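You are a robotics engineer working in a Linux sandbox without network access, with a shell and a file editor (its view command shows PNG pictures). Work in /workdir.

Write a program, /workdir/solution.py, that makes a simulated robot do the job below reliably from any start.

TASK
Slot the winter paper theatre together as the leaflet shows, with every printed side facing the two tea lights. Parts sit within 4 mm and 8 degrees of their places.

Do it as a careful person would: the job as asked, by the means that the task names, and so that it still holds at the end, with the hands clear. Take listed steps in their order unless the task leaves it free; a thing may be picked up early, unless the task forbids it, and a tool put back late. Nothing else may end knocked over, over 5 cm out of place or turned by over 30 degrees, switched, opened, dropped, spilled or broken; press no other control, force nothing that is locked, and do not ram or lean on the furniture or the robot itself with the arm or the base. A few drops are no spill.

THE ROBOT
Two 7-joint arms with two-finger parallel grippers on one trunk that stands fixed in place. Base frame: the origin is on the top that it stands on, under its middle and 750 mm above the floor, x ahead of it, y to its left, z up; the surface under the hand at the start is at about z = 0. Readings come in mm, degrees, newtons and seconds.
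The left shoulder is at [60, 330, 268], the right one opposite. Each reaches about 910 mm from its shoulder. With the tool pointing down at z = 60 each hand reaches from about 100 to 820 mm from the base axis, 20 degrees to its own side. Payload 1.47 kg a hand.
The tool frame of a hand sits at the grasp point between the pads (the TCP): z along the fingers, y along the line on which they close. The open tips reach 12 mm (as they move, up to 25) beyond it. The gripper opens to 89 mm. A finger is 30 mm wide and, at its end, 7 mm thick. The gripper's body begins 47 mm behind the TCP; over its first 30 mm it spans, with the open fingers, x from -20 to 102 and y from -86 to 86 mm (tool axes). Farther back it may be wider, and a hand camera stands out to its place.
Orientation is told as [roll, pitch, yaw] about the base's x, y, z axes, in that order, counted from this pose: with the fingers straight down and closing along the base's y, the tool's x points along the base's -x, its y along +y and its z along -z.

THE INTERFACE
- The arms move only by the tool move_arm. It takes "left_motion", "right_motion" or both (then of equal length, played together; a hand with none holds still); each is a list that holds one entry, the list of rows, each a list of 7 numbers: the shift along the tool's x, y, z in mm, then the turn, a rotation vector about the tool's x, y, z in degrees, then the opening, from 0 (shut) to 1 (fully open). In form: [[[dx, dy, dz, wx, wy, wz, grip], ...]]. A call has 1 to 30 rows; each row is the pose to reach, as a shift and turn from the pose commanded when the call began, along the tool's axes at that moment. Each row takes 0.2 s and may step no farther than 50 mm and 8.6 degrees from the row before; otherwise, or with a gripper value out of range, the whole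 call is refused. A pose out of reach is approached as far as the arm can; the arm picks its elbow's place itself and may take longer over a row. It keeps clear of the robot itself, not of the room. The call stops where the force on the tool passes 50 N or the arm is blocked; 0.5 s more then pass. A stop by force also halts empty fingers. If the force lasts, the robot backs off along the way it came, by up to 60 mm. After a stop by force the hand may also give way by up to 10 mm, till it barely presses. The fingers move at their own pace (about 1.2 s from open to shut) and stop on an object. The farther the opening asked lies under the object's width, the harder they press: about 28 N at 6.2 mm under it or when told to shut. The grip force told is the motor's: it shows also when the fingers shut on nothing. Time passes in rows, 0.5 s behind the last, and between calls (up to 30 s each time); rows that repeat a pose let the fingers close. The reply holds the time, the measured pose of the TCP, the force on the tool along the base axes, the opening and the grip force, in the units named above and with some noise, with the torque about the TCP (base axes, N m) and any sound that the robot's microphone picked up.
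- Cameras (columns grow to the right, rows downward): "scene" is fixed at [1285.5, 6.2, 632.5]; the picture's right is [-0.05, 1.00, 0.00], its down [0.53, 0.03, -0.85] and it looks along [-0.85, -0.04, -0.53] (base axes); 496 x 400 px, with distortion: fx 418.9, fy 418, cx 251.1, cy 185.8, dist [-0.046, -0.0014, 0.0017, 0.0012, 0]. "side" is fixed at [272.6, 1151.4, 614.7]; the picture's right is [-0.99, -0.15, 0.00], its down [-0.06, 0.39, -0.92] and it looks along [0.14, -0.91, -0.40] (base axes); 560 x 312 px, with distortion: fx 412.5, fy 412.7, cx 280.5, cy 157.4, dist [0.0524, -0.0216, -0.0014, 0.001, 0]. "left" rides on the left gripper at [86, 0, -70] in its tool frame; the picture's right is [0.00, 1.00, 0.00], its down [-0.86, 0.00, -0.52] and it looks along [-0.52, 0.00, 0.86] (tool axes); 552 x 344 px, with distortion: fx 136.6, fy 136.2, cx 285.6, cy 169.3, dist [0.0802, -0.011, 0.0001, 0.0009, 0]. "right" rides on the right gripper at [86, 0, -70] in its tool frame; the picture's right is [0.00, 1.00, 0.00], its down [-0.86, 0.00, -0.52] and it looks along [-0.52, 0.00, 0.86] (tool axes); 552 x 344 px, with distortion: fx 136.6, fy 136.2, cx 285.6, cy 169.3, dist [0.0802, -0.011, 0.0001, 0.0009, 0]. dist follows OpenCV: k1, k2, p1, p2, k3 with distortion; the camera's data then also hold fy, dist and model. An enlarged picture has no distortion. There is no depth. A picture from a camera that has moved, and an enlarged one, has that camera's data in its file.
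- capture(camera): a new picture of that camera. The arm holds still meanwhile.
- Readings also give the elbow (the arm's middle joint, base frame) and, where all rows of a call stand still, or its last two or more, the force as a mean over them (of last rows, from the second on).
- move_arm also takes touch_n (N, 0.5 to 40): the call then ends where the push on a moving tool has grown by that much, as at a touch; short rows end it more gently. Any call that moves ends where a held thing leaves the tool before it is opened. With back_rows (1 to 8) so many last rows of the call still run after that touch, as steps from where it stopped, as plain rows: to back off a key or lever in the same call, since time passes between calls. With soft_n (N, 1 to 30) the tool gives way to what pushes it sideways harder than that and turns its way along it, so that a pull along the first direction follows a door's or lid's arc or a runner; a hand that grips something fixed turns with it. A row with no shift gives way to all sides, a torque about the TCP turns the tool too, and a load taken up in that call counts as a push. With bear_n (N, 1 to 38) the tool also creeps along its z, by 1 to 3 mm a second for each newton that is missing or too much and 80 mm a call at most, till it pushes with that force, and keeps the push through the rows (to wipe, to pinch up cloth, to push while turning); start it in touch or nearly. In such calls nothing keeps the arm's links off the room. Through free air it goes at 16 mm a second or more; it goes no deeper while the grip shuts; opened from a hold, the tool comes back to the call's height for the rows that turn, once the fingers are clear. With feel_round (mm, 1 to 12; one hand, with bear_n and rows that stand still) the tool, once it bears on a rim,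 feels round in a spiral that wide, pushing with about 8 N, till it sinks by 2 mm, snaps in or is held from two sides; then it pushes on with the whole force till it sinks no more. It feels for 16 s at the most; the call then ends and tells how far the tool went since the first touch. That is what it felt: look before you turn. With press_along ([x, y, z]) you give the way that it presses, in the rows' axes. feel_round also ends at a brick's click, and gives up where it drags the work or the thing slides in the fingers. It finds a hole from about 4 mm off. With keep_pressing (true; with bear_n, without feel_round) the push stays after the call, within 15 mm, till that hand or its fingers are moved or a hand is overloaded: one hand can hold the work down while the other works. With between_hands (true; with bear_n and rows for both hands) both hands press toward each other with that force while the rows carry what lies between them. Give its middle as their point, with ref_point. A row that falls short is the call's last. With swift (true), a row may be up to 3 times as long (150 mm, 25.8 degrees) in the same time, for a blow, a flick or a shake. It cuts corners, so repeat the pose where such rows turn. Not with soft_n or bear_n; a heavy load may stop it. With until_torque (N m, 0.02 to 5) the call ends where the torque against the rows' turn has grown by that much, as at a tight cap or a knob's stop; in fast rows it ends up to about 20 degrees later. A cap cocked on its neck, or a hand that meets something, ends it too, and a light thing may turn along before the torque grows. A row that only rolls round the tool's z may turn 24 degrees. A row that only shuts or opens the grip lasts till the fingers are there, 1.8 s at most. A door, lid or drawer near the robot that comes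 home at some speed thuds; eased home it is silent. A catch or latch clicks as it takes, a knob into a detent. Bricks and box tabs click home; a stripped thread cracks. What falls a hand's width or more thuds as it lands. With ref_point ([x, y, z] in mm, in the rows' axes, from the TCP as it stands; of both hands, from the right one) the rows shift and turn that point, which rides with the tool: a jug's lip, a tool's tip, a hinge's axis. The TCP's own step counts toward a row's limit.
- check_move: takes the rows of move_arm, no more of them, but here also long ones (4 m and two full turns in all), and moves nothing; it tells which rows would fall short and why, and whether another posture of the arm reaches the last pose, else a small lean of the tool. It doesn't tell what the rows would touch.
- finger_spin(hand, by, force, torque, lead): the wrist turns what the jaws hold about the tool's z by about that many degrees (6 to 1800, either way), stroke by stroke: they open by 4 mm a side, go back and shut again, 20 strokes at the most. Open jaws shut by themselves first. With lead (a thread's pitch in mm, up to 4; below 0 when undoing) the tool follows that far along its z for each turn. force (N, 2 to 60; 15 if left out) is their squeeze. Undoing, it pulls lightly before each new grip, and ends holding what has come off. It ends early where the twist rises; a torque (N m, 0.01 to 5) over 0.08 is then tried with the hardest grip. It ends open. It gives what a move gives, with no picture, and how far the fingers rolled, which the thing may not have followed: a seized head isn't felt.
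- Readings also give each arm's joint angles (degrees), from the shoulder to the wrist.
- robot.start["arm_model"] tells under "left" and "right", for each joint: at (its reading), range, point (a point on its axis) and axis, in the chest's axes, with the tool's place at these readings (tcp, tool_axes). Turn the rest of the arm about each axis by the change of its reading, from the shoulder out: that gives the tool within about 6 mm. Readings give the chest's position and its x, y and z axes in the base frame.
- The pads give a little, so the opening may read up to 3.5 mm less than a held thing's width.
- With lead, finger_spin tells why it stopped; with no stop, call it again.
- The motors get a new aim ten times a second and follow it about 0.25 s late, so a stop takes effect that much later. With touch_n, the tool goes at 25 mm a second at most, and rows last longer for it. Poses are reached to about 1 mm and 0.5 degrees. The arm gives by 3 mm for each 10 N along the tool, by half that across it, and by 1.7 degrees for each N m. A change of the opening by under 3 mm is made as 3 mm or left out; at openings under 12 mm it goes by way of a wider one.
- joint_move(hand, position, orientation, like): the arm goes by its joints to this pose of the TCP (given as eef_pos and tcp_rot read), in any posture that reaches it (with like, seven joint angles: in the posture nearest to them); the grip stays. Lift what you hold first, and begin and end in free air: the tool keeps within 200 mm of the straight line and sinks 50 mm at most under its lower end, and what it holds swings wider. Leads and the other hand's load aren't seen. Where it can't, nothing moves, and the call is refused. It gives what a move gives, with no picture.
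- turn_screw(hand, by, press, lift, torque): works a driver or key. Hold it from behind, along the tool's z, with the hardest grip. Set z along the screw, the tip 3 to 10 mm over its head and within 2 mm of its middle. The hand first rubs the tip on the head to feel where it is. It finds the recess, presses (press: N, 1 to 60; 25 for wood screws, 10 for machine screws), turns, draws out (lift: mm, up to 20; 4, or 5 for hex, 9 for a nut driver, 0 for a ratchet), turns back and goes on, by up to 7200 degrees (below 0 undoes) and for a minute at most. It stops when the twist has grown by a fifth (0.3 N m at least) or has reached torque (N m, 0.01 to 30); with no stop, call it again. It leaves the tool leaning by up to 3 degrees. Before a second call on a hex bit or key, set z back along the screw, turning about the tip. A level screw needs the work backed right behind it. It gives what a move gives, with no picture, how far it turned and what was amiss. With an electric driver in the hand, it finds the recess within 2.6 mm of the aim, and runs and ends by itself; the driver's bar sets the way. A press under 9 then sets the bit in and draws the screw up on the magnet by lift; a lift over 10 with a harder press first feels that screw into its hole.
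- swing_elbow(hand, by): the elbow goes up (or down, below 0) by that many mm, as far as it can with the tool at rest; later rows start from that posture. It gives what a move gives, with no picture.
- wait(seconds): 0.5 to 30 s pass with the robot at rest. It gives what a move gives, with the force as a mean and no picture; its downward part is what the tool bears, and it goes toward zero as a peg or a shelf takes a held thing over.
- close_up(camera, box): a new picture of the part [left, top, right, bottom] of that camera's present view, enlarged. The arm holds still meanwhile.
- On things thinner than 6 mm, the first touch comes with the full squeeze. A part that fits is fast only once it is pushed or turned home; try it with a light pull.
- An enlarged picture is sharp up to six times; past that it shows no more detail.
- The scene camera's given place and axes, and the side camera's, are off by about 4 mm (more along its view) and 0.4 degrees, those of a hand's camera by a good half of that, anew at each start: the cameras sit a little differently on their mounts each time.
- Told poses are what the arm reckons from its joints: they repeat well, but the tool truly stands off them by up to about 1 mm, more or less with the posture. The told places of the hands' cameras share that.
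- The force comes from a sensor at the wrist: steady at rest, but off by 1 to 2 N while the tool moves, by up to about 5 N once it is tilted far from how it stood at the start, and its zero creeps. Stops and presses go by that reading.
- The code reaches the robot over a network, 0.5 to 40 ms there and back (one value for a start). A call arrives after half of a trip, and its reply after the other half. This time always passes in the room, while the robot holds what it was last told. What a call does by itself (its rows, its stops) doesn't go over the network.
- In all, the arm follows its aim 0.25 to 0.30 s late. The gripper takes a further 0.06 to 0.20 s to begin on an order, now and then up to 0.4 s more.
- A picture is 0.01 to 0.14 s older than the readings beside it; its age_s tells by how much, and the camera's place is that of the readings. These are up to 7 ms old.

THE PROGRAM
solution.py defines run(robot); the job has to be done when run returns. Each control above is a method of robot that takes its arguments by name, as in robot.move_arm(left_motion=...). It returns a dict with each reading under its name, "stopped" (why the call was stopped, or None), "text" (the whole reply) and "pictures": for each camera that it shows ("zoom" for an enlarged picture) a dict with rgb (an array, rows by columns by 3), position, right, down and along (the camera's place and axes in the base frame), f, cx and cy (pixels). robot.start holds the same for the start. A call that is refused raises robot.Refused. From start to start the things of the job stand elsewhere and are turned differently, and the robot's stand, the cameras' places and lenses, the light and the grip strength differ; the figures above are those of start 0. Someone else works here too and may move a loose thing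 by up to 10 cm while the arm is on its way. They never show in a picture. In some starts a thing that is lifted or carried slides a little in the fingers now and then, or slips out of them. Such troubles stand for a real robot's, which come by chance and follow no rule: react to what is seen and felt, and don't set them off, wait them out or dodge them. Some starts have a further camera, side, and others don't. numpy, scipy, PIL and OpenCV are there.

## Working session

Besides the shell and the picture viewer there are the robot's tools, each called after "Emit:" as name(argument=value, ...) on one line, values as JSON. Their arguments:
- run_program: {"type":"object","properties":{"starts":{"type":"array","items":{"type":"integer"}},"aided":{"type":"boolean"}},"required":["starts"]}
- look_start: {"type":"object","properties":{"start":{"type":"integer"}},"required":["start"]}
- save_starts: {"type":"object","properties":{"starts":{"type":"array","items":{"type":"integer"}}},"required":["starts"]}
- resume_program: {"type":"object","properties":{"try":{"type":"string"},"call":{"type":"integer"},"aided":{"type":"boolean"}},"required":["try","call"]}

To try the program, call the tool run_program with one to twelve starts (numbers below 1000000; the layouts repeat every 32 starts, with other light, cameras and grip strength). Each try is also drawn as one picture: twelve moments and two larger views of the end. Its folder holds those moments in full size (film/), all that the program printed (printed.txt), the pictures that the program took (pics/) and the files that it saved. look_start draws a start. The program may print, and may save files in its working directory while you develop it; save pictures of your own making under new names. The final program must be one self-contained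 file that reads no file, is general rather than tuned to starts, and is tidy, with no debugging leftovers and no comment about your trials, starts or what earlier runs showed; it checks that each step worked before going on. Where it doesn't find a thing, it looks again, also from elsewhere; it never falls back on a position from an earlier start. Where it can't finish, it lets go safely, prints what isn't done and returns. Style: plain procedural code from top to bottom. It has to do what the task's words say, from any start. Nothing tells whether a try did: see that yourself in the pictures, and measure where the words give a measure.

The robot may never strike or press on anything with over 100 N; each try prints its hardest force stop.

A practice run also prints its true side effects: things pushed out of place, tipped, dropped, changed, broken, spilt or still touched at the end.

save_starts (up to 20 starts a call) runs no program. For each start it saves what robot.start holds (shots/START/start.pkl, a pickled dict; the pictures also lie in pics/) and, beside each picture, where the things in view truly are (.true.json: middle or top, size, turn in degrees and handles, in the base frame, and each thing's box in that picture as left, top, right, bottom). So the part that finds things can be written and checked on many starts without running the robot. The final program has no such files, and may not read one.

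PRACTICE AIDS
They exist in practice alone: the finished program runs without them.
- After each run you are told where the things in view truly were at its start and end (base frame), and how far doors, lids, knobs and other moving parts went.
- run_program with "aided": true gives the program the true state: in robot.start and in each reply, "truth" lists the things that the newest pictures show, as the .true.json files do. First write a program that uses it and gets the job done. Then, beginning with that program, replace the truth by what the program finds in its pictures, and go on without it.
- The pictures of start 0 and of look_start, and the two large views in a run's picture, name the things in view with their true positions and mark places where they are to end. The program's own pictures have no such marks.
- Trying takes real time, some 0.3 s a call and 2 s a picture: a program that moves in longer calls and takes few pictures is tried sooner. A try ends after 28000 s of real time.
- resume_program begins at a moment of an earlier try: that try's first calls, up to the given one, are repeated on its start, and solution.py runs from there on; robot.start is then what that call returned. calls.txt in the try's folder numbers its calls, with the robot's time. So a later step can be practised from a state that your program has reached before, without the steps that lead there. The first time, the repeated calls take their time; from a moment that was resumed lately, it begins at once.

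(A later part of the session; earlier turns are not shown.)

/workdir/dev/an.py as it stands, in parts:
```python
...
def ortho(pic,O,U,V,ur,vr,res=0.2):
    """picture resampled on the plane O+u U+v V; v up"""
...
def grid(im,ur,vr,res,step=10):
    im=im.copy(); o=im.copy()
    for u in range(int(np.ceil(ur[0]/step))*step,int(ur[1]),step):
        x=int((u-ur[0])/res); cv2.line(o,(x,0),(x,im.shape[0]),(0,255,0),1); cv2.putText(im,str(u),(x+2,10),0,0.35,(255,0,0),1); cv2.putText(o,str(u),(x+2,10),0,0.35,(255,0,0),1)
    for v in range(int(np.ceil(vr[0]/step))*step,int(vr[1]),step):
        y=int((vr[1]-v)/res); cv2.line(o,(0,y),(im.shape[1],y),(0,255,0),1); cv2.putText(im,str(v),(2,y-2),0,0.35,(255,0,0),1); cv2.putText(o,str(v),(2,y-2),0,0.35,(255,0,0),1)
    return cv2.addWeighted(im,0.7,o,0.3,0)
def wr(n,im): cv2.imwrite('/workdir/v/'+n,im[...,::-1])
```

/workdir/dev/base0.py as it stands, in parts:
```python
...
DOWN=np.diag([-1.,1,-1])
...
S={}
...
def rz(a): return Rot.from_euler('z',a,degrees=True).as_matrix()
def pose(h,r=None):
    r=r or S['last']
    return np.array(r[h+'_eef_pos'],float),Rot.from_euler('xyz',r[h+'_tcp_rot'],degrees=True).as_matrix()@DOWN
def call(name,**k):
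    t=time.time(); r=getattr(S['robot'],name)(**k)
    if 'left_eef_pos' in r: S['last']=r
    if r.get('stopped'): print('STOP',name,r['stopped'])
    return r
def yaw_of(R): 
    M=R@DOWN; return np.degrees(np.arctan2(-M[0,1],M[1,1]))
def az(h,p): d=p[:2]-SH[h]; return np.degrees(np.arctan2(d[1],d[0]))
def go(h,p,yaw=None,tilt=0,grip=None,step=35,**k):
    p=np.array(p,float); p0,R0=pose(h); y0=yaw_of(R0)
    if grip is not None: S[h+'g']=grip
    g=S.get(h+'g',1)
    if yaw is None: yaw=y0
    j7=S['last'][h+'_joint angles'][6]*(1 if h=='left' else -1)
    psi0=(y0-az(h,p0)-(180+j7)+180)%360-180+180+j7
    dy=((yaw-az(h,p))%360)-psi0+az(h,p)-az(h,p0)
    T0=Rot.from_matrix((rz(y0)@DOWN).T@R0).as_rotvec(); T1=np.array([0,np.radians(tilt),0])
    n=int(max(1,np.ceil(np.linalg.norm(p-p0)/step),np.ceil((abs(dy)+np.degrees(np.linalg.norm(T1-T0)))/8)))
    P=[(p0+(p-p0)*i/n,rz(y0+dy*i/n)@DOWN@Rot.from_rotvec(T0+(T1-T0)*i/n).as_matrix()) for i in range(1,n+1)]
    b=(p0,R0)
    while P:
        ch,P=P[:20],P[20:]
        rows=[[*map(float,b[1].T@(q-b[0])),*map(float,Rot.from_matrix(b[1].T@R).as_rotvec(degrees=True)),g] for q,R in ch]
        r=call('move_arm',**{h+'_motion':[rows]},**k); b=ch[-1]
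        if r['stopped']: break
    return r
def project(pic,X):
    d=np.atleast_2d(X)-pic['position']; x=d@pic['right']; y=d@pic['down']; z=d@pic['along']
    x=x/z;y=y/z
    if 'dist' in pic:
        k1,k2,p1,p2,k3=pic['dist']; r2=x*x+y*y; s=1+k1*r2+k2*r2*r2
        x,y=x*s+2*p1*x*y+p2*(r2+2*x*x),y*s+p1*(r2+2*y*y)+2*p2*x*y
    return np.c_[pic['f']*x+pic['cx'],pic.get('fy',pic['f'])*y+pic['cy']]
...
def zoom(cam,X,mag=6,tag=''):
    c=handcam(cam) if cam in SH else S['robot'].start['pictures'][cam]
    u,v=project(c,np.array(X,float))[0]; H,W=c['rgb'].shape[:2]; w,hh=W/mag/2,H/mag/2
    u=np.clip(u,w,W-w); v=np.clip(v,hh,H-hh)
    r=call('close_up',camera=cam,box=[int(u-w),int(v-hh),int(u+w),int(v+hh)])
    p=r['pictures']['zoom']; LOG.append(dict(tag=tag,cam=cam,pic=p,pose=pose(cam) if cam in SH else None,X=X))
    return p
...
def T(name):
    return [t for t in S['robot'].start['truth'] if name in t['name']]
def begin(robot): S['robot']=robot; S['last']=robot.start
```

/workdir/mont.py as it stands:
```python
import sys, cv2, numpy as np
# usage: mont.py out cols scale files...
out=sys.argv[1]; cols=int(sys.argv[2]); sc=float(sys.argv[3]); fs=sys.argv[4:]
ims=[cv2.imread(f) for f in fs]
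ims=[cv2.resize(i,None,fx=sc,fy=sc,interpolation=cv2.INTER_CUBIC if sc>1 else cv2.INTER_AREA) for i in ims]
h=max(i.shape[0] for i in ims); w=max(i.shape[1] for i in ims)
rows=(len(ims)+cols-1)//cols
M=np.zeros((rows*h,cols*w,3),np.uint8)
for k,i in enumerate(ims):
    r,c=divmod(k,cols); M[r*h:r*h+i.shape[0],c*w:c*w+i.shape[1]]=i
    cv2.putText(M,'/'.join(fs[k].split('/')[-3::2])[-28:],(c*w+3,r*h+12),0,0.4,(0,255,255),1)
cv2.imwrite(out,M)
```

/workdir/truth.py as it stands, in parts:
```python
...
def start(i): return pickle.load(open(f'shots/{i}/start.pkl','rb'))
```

Emit:
run_program(starts=[0], aided=true)

```text
start 0: the program ran to its end; ended at 347 s after 210 calls; force stops 0; side effects: none; picture: runs/006_start0/film.png
truly, at the start (base frame, mm): theatre stage middle [468.0, -37.0, 9.0], turned 24.0 degrees; curtain panel middle [703.0, -288.0, 61.0], turned 138.0 degrees; icicle panel middle [759.0, -227.0, 61.0], turned 138.0 degrees; forest panel middle [678.0, -316.0, 61.0], turned 138.0 degrees; hill panel middle [732.0, -257.0, 61.0], turned 138.0 degrees; night sky panel middle [651.0, -345.0, 61.0], turned 138.0 degrees; card cottage middle [257.0, 116.0, 37.0], turned 135.0 degrees; card deer middle [209.0, 164.0, 34.0], turned 135.0 degrees; card fox middle [269.0, 182.0, 29.0], turned 135.0 degrees; card snowman middle [226.0, 226.0, 34.0], turned 135.0 degrees; card sleigh middle [317.0, 134.0, 23.0], turned 135.0 degrees; notched comb middle [618.0, -207.0, 20.0], turned -132.0 degrees; battery tea light middle [360.0, 190.0, 23.0], turned 135.0 degrees; notched comb middle [591.0, -183.0, 20.0], turned -132.0 degrees; battery tea light middle [257.0, 313.0, 23.0], turned -90.0 degrees; star crest middle [194.0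, 102.0, 28.0], turned 135.0 degrees
truly, at the end (base frame, mm): theatre stage middle [468.0, -37.0, 9.0], turned 24.0 degrees; curtain panel middle [702.0, -289.0, 61.0], turned 138.0 degrees; icicle panel middle [758.0, -227.0, 61.0], turned 138.0 degrees; forest panel middle [678.0, -316.0, 61.0], turned 138.0 degrees; hill panel middle [732.0, -257.0, 61.0], turned 138.0 degrees; night sky panel middle [649.0, -349.0, 61.0], turned 138.0 degrees; card cottage middle [264.0, 123.0, 37.0], turned 135.0 degrees; card deer middle [215.0, 171.0, 34.0], turned 135.0 degrees; card fox middle [274.0, 187.0, 29.0], turned 135.0 degrees; card snowman middle [231.0, 233.0, 34.0], turned 135.0 degrees; card sleigh middle [322.0, 140.0, 23.0], turned 135.0 degrees; notched comb middle [618.0, -208.0, 20.0], turned -132.0 degrees; battery tea light middle [364.0, 196.0, 23.0], turned 135.0 degrees; notched comb middle [590.0, -183.0, 20.0], turned -132.0 degrees; battery tea light middle [261.0, 318.0, 23.0], turned -90.0 degrees; star crest middle [198.0, 108.0, 28.0], turned 135.0 degrees
l got
  put [257. 116.  64.] [[257.6, 115.9, 63.8], [0.2, -0.5, 0.8], 2.7, 25.3]
deer grip [[209.0, 163.4, 58.8], [0.3, 0.2, 0.5], 2.7, 25.4]
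  lift [[209.1, 164.2, 65.0], [-0.2, -0.9, 0.1], 2.7, 25.5]
  lift [[208.9, 164.0, 79.4], [0.3, -0.3, 0.4], 2.7, 25.7]
  put [209. 164.  59.] [[209.7, 163.9, 58.8], [-1.5, -1.5, 3.5], 2.7, 25.4]
fox grip [[268.6, 181.7, 53.8], [0.3, -0.4, 0.5], 2.7, 25.3]
  lift [[269.1, 182.1, 60.4], [0.2, -0.4, 0.3], 2.7, 25.4]
  lift [[269.3, 181.8, 73.8], [0.3, -0.1, 0.4], 2.7, 25.9]
STOP move_arm stopped in row 10 (left hand): the force on the tool changed by as much as was asked; the commanded pose now lies on the row's line, as far along as the tool got
  put [269. 182.  54.] [[269.4, 181.8, 54.1], [0.4, 0.0, 0.8], 2.7, 25.4]
snowman grip [[226.7, 225.1, 64.0], [0.0, -1.0, 0.4], 2.7, 25.3]
  lift [[226.4, 226.5, 70.6], [-0.3, -0.7, -0.1], 2.7, 25.5]
  lift [[225.6, 226.6, 84.3], [0.1, -0.1, 0.2], 2.7, 25.3]
STOP move_arm stopped in row 10 (left hand): the force on the tool changed by as much as was asked; the commanded pose now lies on the row's line, as far along as the tool got
  put [226. 226.  64.] [[226.7, 225.7, 64.2], [0.6, -0.4, 0.8], 2.7, 25.5]
sleigh grip [[317.3, 134.0, 46.3], [1.0, 0.7, 0.0], 2.7, 25.5]
  lift [[317.2, 133.7, 51.8], [1.1, 1.2, -0.5], 2.7, 25.6]
  lift [[316.6, 134.2, 66.6], [0.0, -0.2, -0.1], 2.7, 25.4]
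STOP move_arm stopped in row 10 (left hand): the force on the tool changed by as much as was asked; the commanded pose now lies on the row's line, as far along as the tool got
  put [317. 134.  46.] [[317.7, 133.3, 46.4], [0.0, -0.2, 0.1], 2.7, 25.4]
star grip [[194.5, 102.0, 45.4], [0.0, 0.2, 0.0], 2.7, 24.9]
  lift [[194.2, 101.8, 52.1], [0.1, -0.2, 0.2], 2.7, 25.2]
  lift [[193.0, 102.3, 66.4], [0.0, -0.2, -0.1], 2.7, 25.2]
STOP move_arm stopped in row 7 (left hand): the force on the tool changed by as much as was asked; the commanded pose now lies on the row's line, as far along as the tool got
  put [194. 102.  46.] [[193.6, 101.9, 51.4], [0.4, -0.3, 0.1], 2.7, 25.4]
moon grip [[164.9, 73.9, 44.5], [-0.4, -0.6, 2.7], 2.7, 25.3]
  lift [[166.0, 73.8, 49.9], [0.1, -0.5, -0.1], 2.7, 25.2]
  lift [[165.1, 74.2, 63.8], [0.6, -0.5, 0.2], 2.7, 25.3]
STOP move_arm stopped in row 7 (left hand): the force on the tool changed by as much as was asked; the commanded pose now lies on the row's line, as far along as the tool got
  put [165.72  73.72  44.  ] [[165.7, 73.8, 50.5], [0.4, -0.4, -0.1], 2.7, 25.5]
```

```bash
cd /workdir; head -22 runs/006_start0/printed.txt | cut -c1-150; python3 - <<'EOF'
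import sys; sys.path.insert(0,'/workdir/dev')
from an import *
L=pickle.load(open('runs/006_start0/log.pkl','rb'))
ims=[]
for l in L:
    if l['tag'].startswith('grip'):
        p,R=l['pose']; U=R[:,1] if 'side' not in l['tag'] else R[:,0]
        zr=(-35,125) if l['tag'][4] in '01' else (-35,225)
        im,ok=ortho(l['pic'],p,U,-R[:,2],(-110,110),zr,0.45); im=grid(im,(-110,110),zr,.45,20); print(l['tag'],l['w'],im.shape); ims.append(im)
wr('a.png',np.vstack([np.hstack(ims[:4]),np.hstack(ims[4:]+[ims[-1]*0])]))
ims={}
for l in L:
    if l['tag'] in('icicle','sky','comb','cottage','deer','fox','snowman','sleigh','star','moon'):
        p,R=l['pose']; n=l['tag']
        ur,vr=((-85,85),(-130,0)) if n in('icicle','sky') else ((-85,85),(-55,15)) if n in('comb','star','moon') else ((-34,34),(-70,15))
        im,ok=ortho(l['pic'],p,R[:,0],-R[:,2],ur,vr,0.2); ims[n]=grid(im,ur,vr,.2)
a=np.hstack([ims['icicle'],ims['sky']]); b=np.hstack([ims['star'],ims['moon']]); c=np.hstack([ims[n] for n in('cottage','deer','fox','snowman','sleigh')]); d=np.hstack([ims['comb'],ims['comb']*0])
wr('b.png',np.vstack([a,b,d,c]))
EOF
```

```text
STOP move_arm stopped in row 6 (right hand): the arm was blocked (upper arm on something outside); the commanded pose is now the measured one
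STOP move_arm stopped in row 4 (right hand): the arm was blocked (upper arm on something outside); the commanded pose is now the measured one
STOP move_arm stopped in row 3 (right hand): the arm was blocked (upper arm on something outside); the commanded pose is now the measured one
icicle grip [[744.1, -212.4, 195.2], [0.2, -0.1, 0.3], 0.0, 22.6]
STOP move_arm stopped in row 3 (right hand): the arm was blocked (upper arm on something outside); the commanded pose is now the measured one
  lift [[745.2, -211.6, 197.9], [-0.2, -0.6, 0.0], 0.0, 22.9]
STOP move_arm stopped in row 4 (right hand): the arm was blocked (upper arm on something outside); the commanded pose is now the measured one
  lift [[748.2, -211.7, 195.9], [0.5, 0.1, 0.0], 0.0, 22.3]
STOP move_arm stopped in row 1 (right hand): the arm was blocked (upper arm on something outside); the commanded pose is now the measured one
STOP move_arm stopped in row 7 (right hand): the arm was blocked (upper arm on something outside); the commanded pose is now the measured one
STOP move_arm stopped in row 1 (right hand): the arm was blocked (upper arm on something outside); the commanded pose is now the measured one
STOP move_arm stopped in row 7 (right hand): the arm was blocked (upper arm on something outside); the commanded pose is now the measured one
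  put [ 759. -227.  124.] [[753.0, -222.9, 168.8], [-0.3, -0.2, 0.6], 0.0, 22.7]
STOP move_arm stopped in row 2 (right hand): the arm was blocked (upper arm on something outside); the commanded pose is now the measured one
sky grip [[651.6, -344.8, 123.7], [-0.6, -1.0, 0.5], 2.7, 24.6]
  lift [[651.4, -344.8, 130.9], [-0.6, -0.3, 0.0], 2.7, 24.7]
  lift [[650.6, -344.5, 143.5], [-0.6, -0.3, -0.1], 2.7, 24.5]
  put [ 651. -345.  124.] [[651.8, -345.2, 123.9], [-2.4, 0.2, 4.4], 2.7, 24.9]
comb grip [[591.7, -182.1, 44.2], [-1.3, -0.2, 0.9], 3.2, 25.6]
  lift [[591.0, -182.3, 49.3], [0.3, -0.4, -0.1], 3.2, 25.4]
  lift [[590.8, -183.1, 64.0], [0.1, -0.3, 0.2], 2.7, 25.5]
STOP move_arm stopped in row 8 (right hand): the force on the tool changed by as much as was asked; the commanded pose now lies on the row's line, as 
grip1 88.8 (356, 489, 3)
grip0.5 44.8 (356, 489, 3)
grip0.25 21.6 (356, 489, 3)
grip0 0.0 (356, 489, 3)
gripside 0.0 (578, 489, 3)
gripside 0.0 (578, 489, 3)
gripfront 0.0 (578, 489, 3)
```

View /workdir/v/a.png

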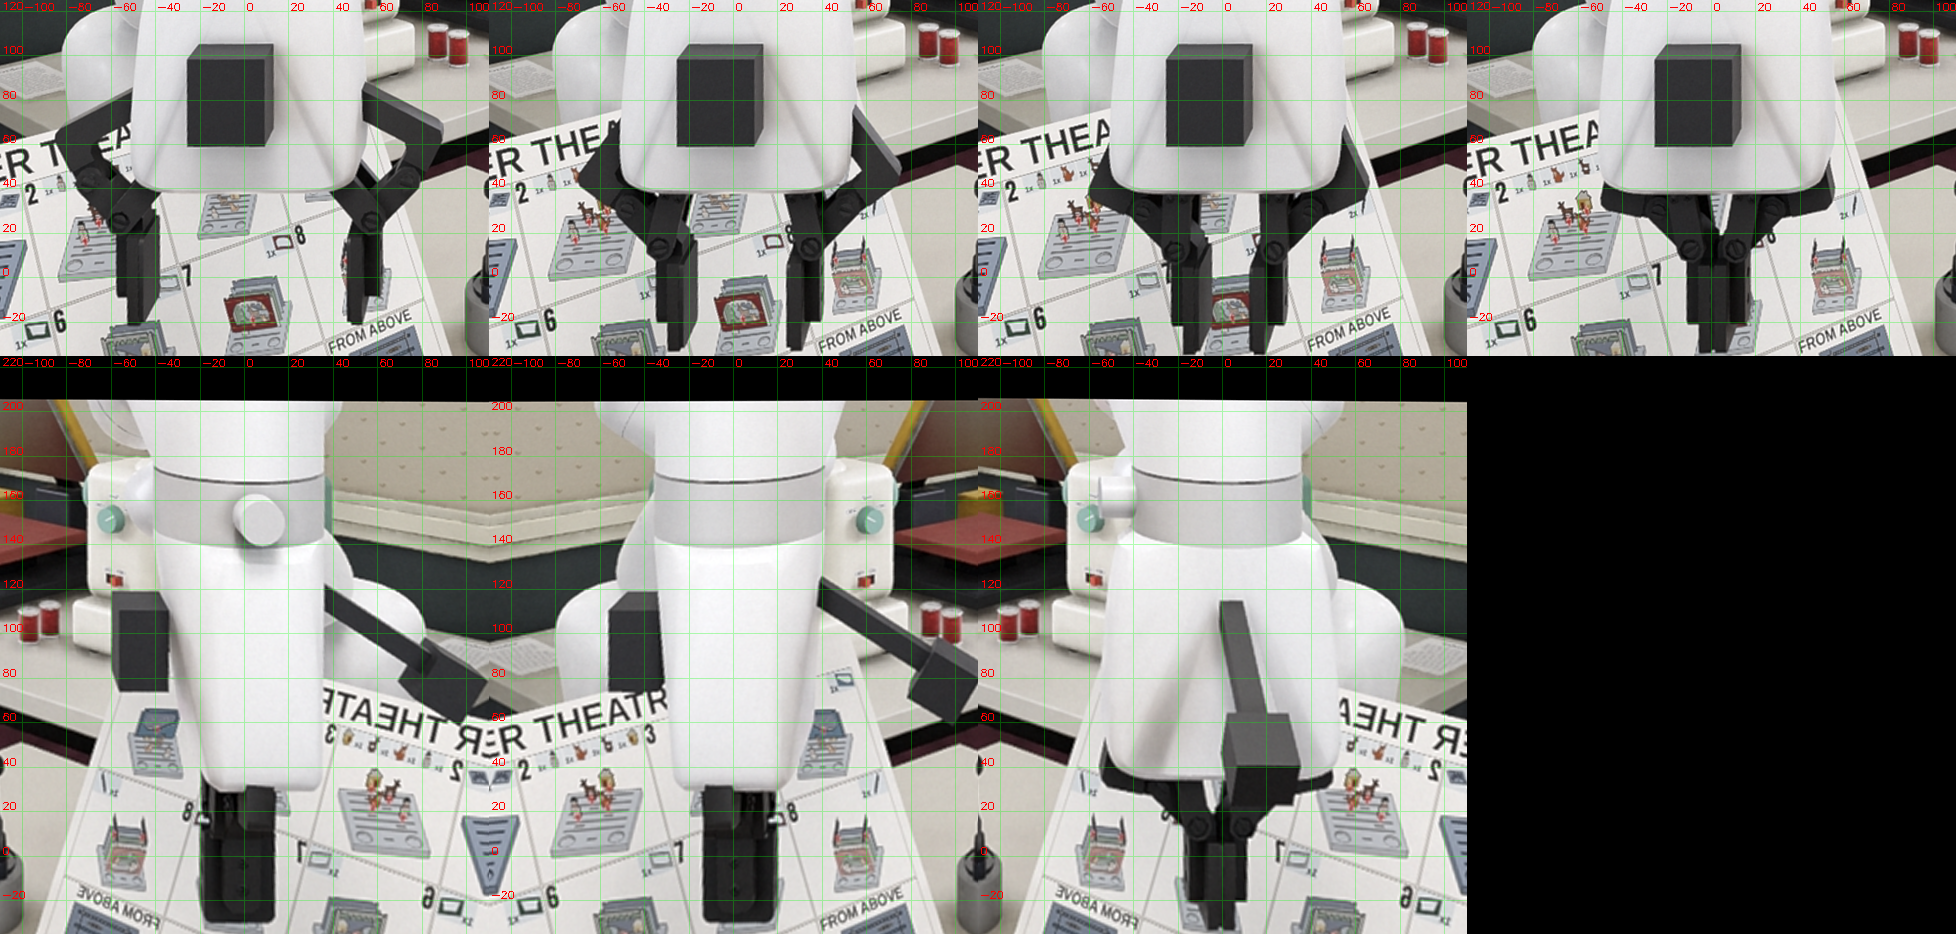

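View /workdir/v/b.png

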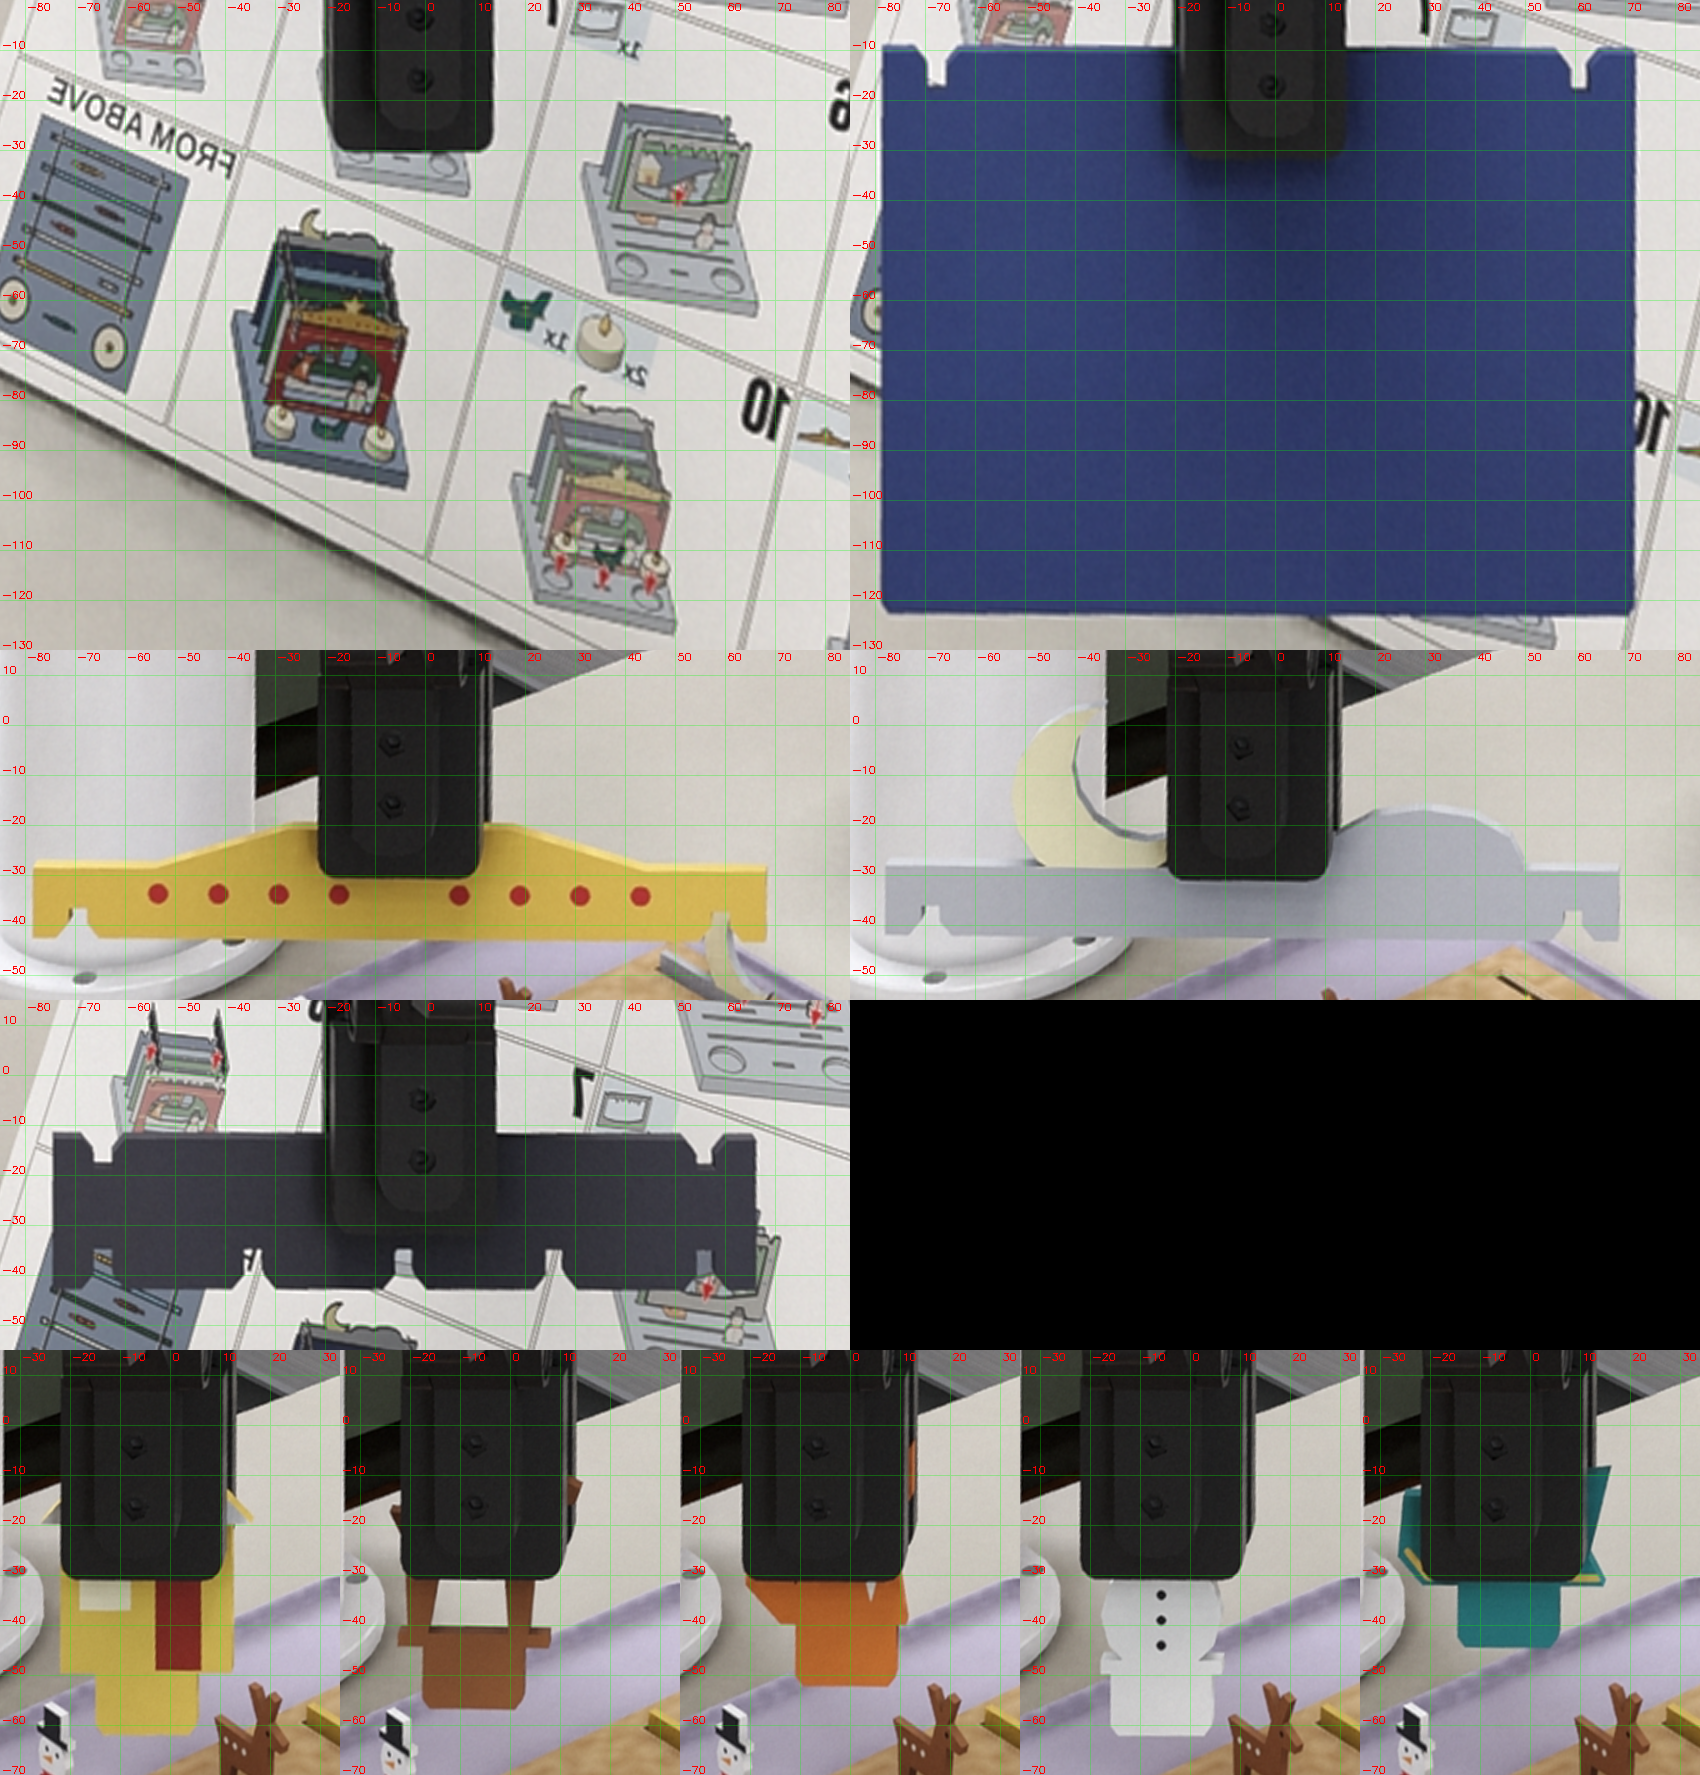

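```bash
cd /workdir
ls runs/006_start0/film; grep -n -B1 -A1 . runs/006_start0/calls.txt | sed -n 20,45p | tr '\n' ';'; python3 mont.py v/a.png 3 1 runs/006_start0/film/0[12]_*.png shots/0/pics/000_side.png; python3 -c "
import cv2;print(cv2.imread('v/a.png').shape)"
```

```text
00_0s.png
01_26s.png
02_45s.png
03_66s.png
04_84s.png
05_112s.png
06_133s.png
07_169s.png
08_200s.png
09_249s.png
10_294s.png
11_347s.png
20:20 39.1 s move_arm;21:21 40.3 s move_arm;22:22 40.3 s close_up;23:23 43.2 s move_arm;24:24 43.2 s close_up;25:25 44.8 s move_arm;26:26 47.4 s move_arm;27:27 49.0 s move_arm;28:28 50.2 s move_arm;29:29 51.2 s move_arm;30:30 53.3 s move_arm;31:31 54.3 s move_arm;32:32 55.5 s move_arm;33:33 55.5 s capture;34:34 55.5 s close_up;35:35 56.4 s move_arm;36:36 61.0 s move_arm;37:37 61.0 s close_up;38:38 63.8 s move_arm;39:39 66.2 s move_arm;40:40 68.2 s move_arm;41:41 69.0 s move_arm;42:42 70.8 s move_arm;43:43 72.6 s move_arm;44:44 73.4 s move_arm;45:45 76.1 s move_arm;(400, 1920, 3)
```

View /workdir/v/a.png

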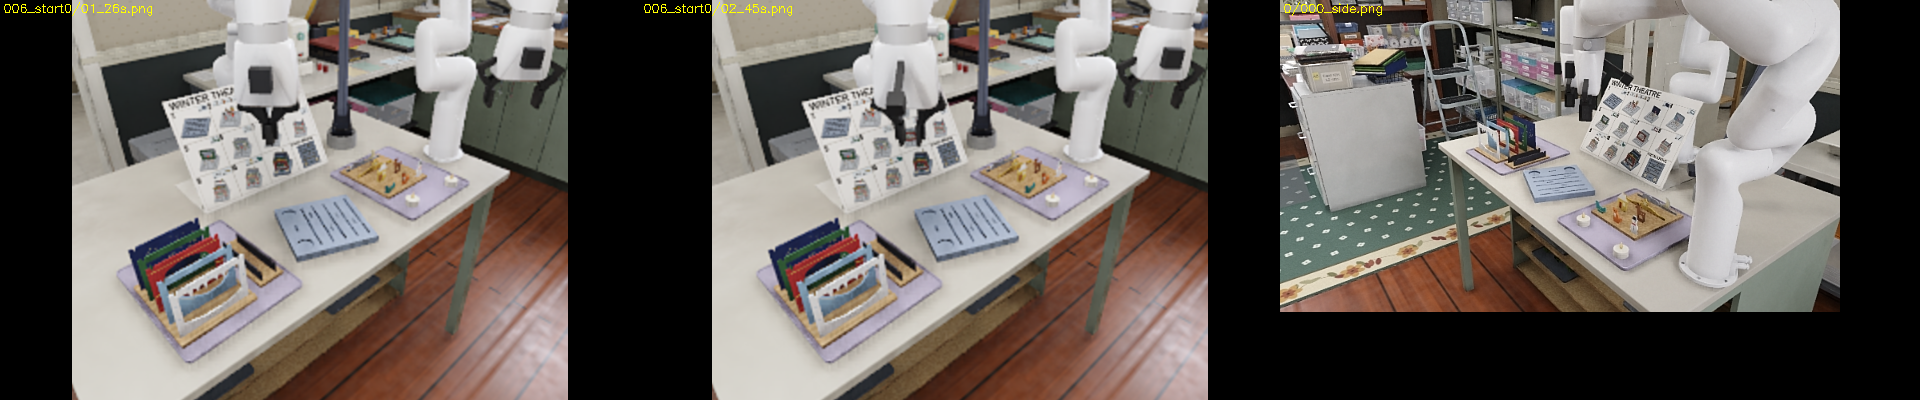

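```bash
cd /workdir; cat >> dev/an.py <<'EOF'
import json
def loadpic(p):
    j=json.load(open(p.replace('.png','.json'))); j={k:(np.array(v) if isinstance(v,list) else v) for k,v in j.items()}
    j['rgb']=cv2.imread(p)[...,::-1].copy(); return j
def ray(pic,u,v):
    x=(u-pic['cx'])/pic['f']; y=(v-pic['cy'])/pic.get('fy',pic['f'])
    if 'dist' in pic:
        x,y=cv2.undistortPoints(np.array([[[x,y]]],float),np.eye(3),np.array(pic['dist']))[0,0]
    return x*pic['right']+y*pic['down']+pic['along']
def onz(pic,u,v,z):
    d=ray(pic,u,v); return pic['position']+d*(z-pic['position'][2])/d[2]
EOF
python3 - <<'EOF'
import sys; sys.path.insert(0,'/workdir/dev')
from an import *
from scipy.optimize import least_squares
a=loadpic('runs/001_start0/pics/001_zoom.png'); b=loadpic('runs/004_start0/pics/024_zoom.png'); c=loadpic('runs/004_start0/pics/027_zoom.png')
obs=[(a,47/1.6,128/1.6),(b,(1243-645)/1.3,37/1.3),(c,(1250-645)/1.3,(728-512)/1.3),(a,245/1.6,618/1.6)]
def corners(p):
    x,y,yaw,w,h,t=p; F=rz(yaw); o=np.array([x,y,1.]); up=F@[0,np.sin(np.radians(t)),np.cos(np.radians(t))]
    return [o-F[:,0]*w/2+up*h,o+F[:,0]*w/2+up*h,o+F[:,0]*w/2,o-F[:,0]*w/2]
r=least_squares(lambda p:np.concatenate([project(o[0],X)[0]-o[1:] for o,X in zip(obs,corners(p))]),[300,-150,135,400,280,30])
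print(r.x,r.fun,corners(r.x)); print('foot',onz(a,105/1.6,495/1.6,0), rz(-r.x[2])@(onz(a,105/1.6,495/1.6,0)-[*r.x[:2],0]))
s=pickle.load(open('shots/0/start.pkl','rb'))
# zero pose of the arms
for h in('left','right'):
    m=s['arm_model'][h]; P=np.array(m['point']); A=np.array(m['axis']); tcp=np.array(m['tcp']); TA=np.array(m['tool_axes'])
    for i in range(7):
        Rm=Rot.from_rotvec(-A[i]*m['at'][i],degrees=True).as_matrix(); o=P[i].copy()
        P[i+1:]=(P[i+1:]-o)@Rm.T+o; A[i+1:]=A[i+1:]@Rm.T; tcp=Rm@(tcp-o)+o; TA=TA@Rm.T
    print(h,P,A,tcp,TA,sep='\n')
EOF
```

```text
[ 286.84 -186.85  133.83  418.1   300.77   30.16] [ 0.75 -0.43 -0.25  0.16  0.17 -0.27 -0.67  0.66] [array([ 322.58, -442.32,  261.05]), array([  33.05, -140.69,  261.05]), array([142.07, -36.04,   1.  ]), array([ 431.6 , -337.67,    1.  ])]
foot [ 298.92 -468.34    0.  ] [-211.44  186.21    0.  ]
left
[[ 60.   330.     0.  ]
 [ 60.   330.     0.  ]
 [ 60.04 330.02 292.97]
 [112.52 330.   293.02]
 [ 35.   330.01 635.54]
 [ 35.   330.01 635.54]
 [-40.94 330.   732.52]]
[[ 0.  0. -1.]
 [-0.  1.  0.]
 [ 0.  0. -1.]
 [ 0.  1. -0.]
 [ 0. -0. -1.]
 [-0.  1. -0.]
 [ 0. -0. -1.]]
[-40.96 330.02 882.32]
[[-1.  0. -0.]
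 [-0. -1.  0.]
 [-0.  0.  1.]]
right
[[  60.   -330.      0.  ]
 [  60.   -330.      0.  ]
 [  60.02 -329.98  293.04]
 [ 112.52 -329.96  293.02]
 [  35.   -329.98  635.47]
 [  35.   -329.98  635.47]
 [ -41.   -329.92  732.56]]
[[ 0.  0.  1.]
 [-0.  1.  0.]
 [ 0.  0.  1.]
 [ 0.  1. -0.]
 [ 0.  0.  1.]
 [ 0.  1. -0.]
 [ 0.  0.  1.]]
[ -40.92 -329.94  882.36]
[[-1.  0.  0.]
 [-0. -1.  0.]
 [ 0.  0.  1.]]
```

```bash
cd /workdir
cat > dev/kin0.py <<'EOF'
def fk(h,q):
    m=S['model'][h]; Rm=np.eye(3); t=np.zeros(3); P=[];A=[]
    for i in range(7):
        a=Rm@m['axis'][i]; p=Rm@m['point'][i]+t; P.append(p);A.append(a)
        r=Rot.from_rotvec(a*(q[i]-m['at'][i]),degrees=True).as_matrix(); Rm=r@Rm; t=r@(t-p)+p
    c=np.array([0,0,268.])
    return Rm@m['tcp']+t+c,Rm@np.array(m['tool_axes']).T,np.array(P)+c,np.array(A)
def ik(h,p,R,j3=0):
    sg=1 if h=='right' else -1; a=az(h,p)
    q=np.array([sg*a,10,j3,90,0,80,-sg*((yaw_of(R)-a)%360-180)],float); free=[0,1,3,4,5,6]
    for i in range(60):
        t,M,P,A=fk(h,q); e=np.r_[p-t,200*Rot.from_matrix(R@M.T).as_rotvec()]
        J=np.vstack([np.cross(A,t-P).T,200*A.T])[:,free]
        d=np.linalg.solve(J.T@J+100*np.eye(6),J.T@e); q[free]+=np.degrees(np.clip(d,-.3,.3))
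    return q,np.linalg.norm(e)
def jm(h,p,yaw,tilt=0,j3=0):
    R=rz(yaw)@DOWN@Rot.from_euler('y',tilt,degrees=True).as_matrix(); p=np.array(p,float)
    q,e=ik(h,p,R,j3); t0=S['last']['clock']; t=time.time()
    r=call('joint_move',hand=h,position=list(map(float,p)),orientation=list(map(float,Rot.from_matrix(R@DOWN).as_euler('xyz',degrees=True))),like=list(map(float,q)))
    print('jm',q,round(e,1),'->',r[h+'_joint angles'],r[h+'_eef_pos'],r[h+'_tcp_rot'],'dt',round(r['clock']-t0,1),'real',round(time.time()-t,1))
    return r
def edge_dist(h):
    q=S['last'][h+'_joint angles']; t,M,P,A=fk(h,q)
    E=np.linspace([322.6,-442.3,258],[33,-140.7,258],200); U=np.linspace(P[0],P[2],50); D=np.linalg.norm(E[:,None]-U[None],axis=2); i,j=np.unravel_index(D.argmin(),D.shape)
    print('joints',q,'elbow',S['last'][h+'_elbow'],'fk err',t-pose(h)[0],'upper-axis to leaflet edge',D.min().round(1),'at',j*6,'edge pt rel shoulder: along',((E[i]-P[0])@A[2]).round(),'lat',((E[i]-P[0])@A[1]).round())
EOF
cat dev/base0.py dev/kin0.py - > solution.py <<'EOF'
def run(robot):
    begin(robot); S['model']=pickle.load(open('/workdir/shots/0/start.pkl','rb'))['arm_model'] if 'arm_model' not in robot.start else robot.start['arm_model']
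    edge_dist('right')
    r=robot.capture(camera='scene'); r=robot.capture(camera='side')
    r=call('swing_elbow',hand='right',by=200); print(r['text'][:100]); edge_dist('right')
    jm('right',[740,-230,240],318); edge_dist('right')
    S['rightg']=0.25
    for z in (200,160,124):
        go('right',[759,-227,z]); edge_dist('right')
    r=robot.capture(camera='scene'); r=robot.capture(camera='side')
    go('right',[745,-227,240])
    jm('right',[500,-60,260],200); jm('right',[468,-37,100],204)
    for tgt in ([468,-37,80],[470,-37,80],[470,-36,78]):
        go('right',tgt,204)
        for i in range(3):
            p,R=pose('right'); print('  err',p-tgt,Rot.from_matrix(R@(rz(204)@DOWN).T).as_rotvec(degrees=True))
            go('right',tgt,204)
        for i in range(3):
            r=call('wait',seconds=0.5); print('  wait',r['right_eef_pos'],r['right_tcp_rot'])
    jm('right',[500,-300,300],200)
    h='left'
    jm(h,[317,134,200],225,-20); S['leftg']=0.7
    go(h,[317,134,200],225,-20)
    R=pose(h)[1]; tip=np.array([317,134,20.]); p=tip-20*R[:,2]
    go(h,p+[0,0,40],225,-20); go(h,p,225,-20,step=10)
    for w in (46,43,40,37):
        S['leftg']=w/88.8; r=call('move_arm',left_motion=[[[0,0,0,0,0,0,w/88.8]]*4]); print(w,r['left_grip_width'],r['left_finger_force'],r['left_wrist_force'])
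    zoom('scene',tip,6); zoom('left',tip,3)
    r=go(h,p+[0,0,20],225,-20,step=4); r=go(h,p+[0,0,120],225,-20); print(r['left_grip_width'],r['left_finger_force'])
    zoom('scene',tip+[0,0,120],6); zoom('left',tip+[0,0,120],3); call('wait',seconds=5)
    go(h,p+[0,0,16],225,-20); r=go(h,p,225,-20,step=2,touch_n=5); print(pose(h)[0]-p)
    S['leftg']=0.7; call('move_arm',left_motion=[[[0,0,0,0,0,0,0.7]]*4]); go(h,p+[0,0,120],225,-20)
EOF
```

```text
(no output)
```

Emit:
resume_program(try="runs/006_start0", call=28, aided=true)

```text
start 0: the program crashed; ended at 93 s after 42 calls; force stops 0; side effects: theatre right tray is still touched; theatre sleigh is still touched; picture: runs/007_start0/film.png
truly, at the start (base frame, mm): theatre stage middle [468.0, -37.0, 9.0], turned 24.0 degrees; curtain panel middle [703.0, -288.0, 61.0], turned 138.0 degrees; icicle panel middle [759.0, -227.0, 61.0], turned 138.0 degrees; forest panel middle [678.0, -316.0, 61.0], turned 138.0 degrees; hill panel middle [732.0, -257.0, 61.0], turned 138.0 degrees; night sky panel middle [651.0, -345.0, 61.0], turned 138.0 degrees; card cottage middle [257.0, 116.0, 37.0], turned 135.0 degrees; card deer middle [209.0, 164.0, 34.0], turned 135.0 degrees; card fox middle [269.0, 182.0, 29.0], turned 135.0 degrees; card snowman middle [226.0, 226.0, 34.0], turned 135.0 degrees; card sleigh middle [317.0, 134.0, 23.0], turned 135.0 degrees; notched comb middle [618.0, -207.0, 20.0], turned -132.0 degrees; battery tea light middle [360.0, 190.0, 23.0], turned 135.0 degrees; notched comb middle [591.0, -183.0, 20.0], turned -132.0 degrees; battery tea light middle [257.0, 313.0, 23.0], turned -90.0 degrees; star crest middle [194.0, 102.0, 28.0], turned 135.0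 degrees
truly, at the end (base frame, mm): theatre stage middle [468.0, -37.0, 9.0], turned 24.0 degrees; curtain panel middle [703.0, -288.0, 61.0], turned 138.0 degrees; icicle panel middle [759.0, -227.0, 61.0], turned 138.0 degrees; forest panel middle [678.0, -316.0, 61.0], turned 138.0 degrees; hill panel middle [732.0, -257.0, 61.0], turned 138.0 degrees; night sky panel middle [651.0, -345.0, 61.0], turned 138.0 degrees; card cottage middle [260.0, 114.0, 37.0], turned 134.0 degrees; card deer middle [212.0, 163.0, 34.0], turned 134.0 degrees; card fox middle [272.0, 180.0, 29.0], turned 134.0 degrees; card snowman middle [229.0, 224.0, 33.0], turned 134.0 degrees; card sleigh middle [319.0, 132.0, 23.0], turned 134.0 degrees; notched comb middle [618.0, -207.0, 20.0], turned -132.0 degrees; battery tea light middle [363.0, 187.0, 22.0], turned 134.0 degrees; notched comb middle [591.0, -183.0, 20.0], turned -132.0 degrees; battery tea light middle [262.0, 311.0, 22.0], turned -91.0 degrees; star crest middle [196.0, 101.0, 27.0], turned 134.0 degrees
 pose is now the measured one
joints [16.3, 57.3, -18.6, 36.7, 15.3, 86.3, -89.2] elbow [327.0, -269.0, 385.0] fk err [ 0.24 -0.32 -1.07] upper-axis to leaflet edge 73.6 at 90 edge pt rel shoulder: along 91.0 lat 22.0
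STOP move_arm stopped in row 1 (right hand): the arm was blocked (upper arm on something outside); the commanded pose is now the measured one
jm [ 31.54   7.84   0.   102.16   0.01  70.01  11.53] 0.0 -> [33.4, 7.9, -1.9, 102.2, 0.2, 70.0, 11.4] [499.9, -59.9, 259.6] [0.1, 0.0, -160.0] dt 2.7 real 1.8
jm [ 35.69  15.8    0.   119.48   0.01  44.72  11.68] 0.0 -> [35.0, 16.0, 0.8, 119.2, -0.4, 45.2, 12.1] [467.6, -36.6, 100.0] [0.1, -0.3, -156.1] dt 1.3 real 0.8
  err [ 0.2 -0.5 -0.2] [ 0.35 -0.28 -0.1 ]
  err [ 0.2 -0.6 -0.2] [-0.21  0.23  0.4 ]
  err [0.4 0.6 0.8] [-0.19 -0.3  -0.1 ]
  wait [467.5, -37.1, 79.4] [-0.4, -0.1, -156.1]
  wait [467.5, -37.1, 79.4] [-0.4, -0.1, -156.1]
  wait [467.5, -37.1, 79.4] [-0.4, -0.1, -156.1]
  err [0.1 0.  0.4] [-0.19 -0.3  -0.1 ]
  err [0.5 0.3 0.2] [ 0.32  0.25 -0.1 ]
  err [-0.8 -0.3 -0.1] [-0.19 -0.31  0.4 ]
  wait [470.3, -37.3, 80.0] [0.1, -0.3, -156.1]
  wait [470.3, -37.2, 80.0] [0.1, -0.3, -156.1]
  wait [470.3, -37.2, 80.0] [0.1, -0.3, -156.1]
  err [ 0.2 -0.2 -0.4] [ 0.32  0.25 -0.1 ]
  err [ 0.2  0.6 -0.4] [-0.19 -0.3  -0.1 ]
  err [ 0.2 -0.3  0.6] [-0.19 -0.3  -0.1 ]
  wait [469.6, -36.0, 77.4] [-0.4, -0.1, -156.1]
  wait [469.6, -36.0, 77.4] [-0.4, -0.1, -156.1]
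  wait [469.6, -36.0, 77.4] [-0.4, -0.1, -156.1]
jm [  3.91  -7.38   0.   113.15   0.    74.23 -16.1 ] 0.0 -> [4.2, -7.7, -0.4, 113.5, 0.0, 73.8, -16.1] [500.0, -300.3, 301.0] [0.1, 0.5, -160.1] dt 1.4 real 0.8
jm [ 25.03 -22.07   0.   143.86  20.5   66.69  60.45] 0.0 -> [24.8, -22.0, 0.2, 143.8, 20.5, 66.8, 60.3] [317.2, 134.1, 200.1] [0.0, -20.0, -135.1] dt 3.0 real 1.8
46 45.9 0.6 [-0.5, 0.1, 3.1]
43 43.2 0.0 [0.4, -1.4, 2.7]
40 40.8 10.5 [1.6, -0.8, 3.6]
37 40.8 15.9 [0.2, -2.1, 4.8]
Traceback (most recent call last):
  File "solution.py", line 114, in run
    zoom('scene',tip,6); zoom('left',tip,3)
    ~~~~^^^^^^^^^^^^^^^
  File "solution.py", line 52, in zoom
    c=handcam(cam) if cam in SH else S['robot'].start['pictures'][cam]
                                     ~~~~~~~~~~~~~~~~~~~~~~~~~~~~^^^^^
KeyError: 'scene'
```

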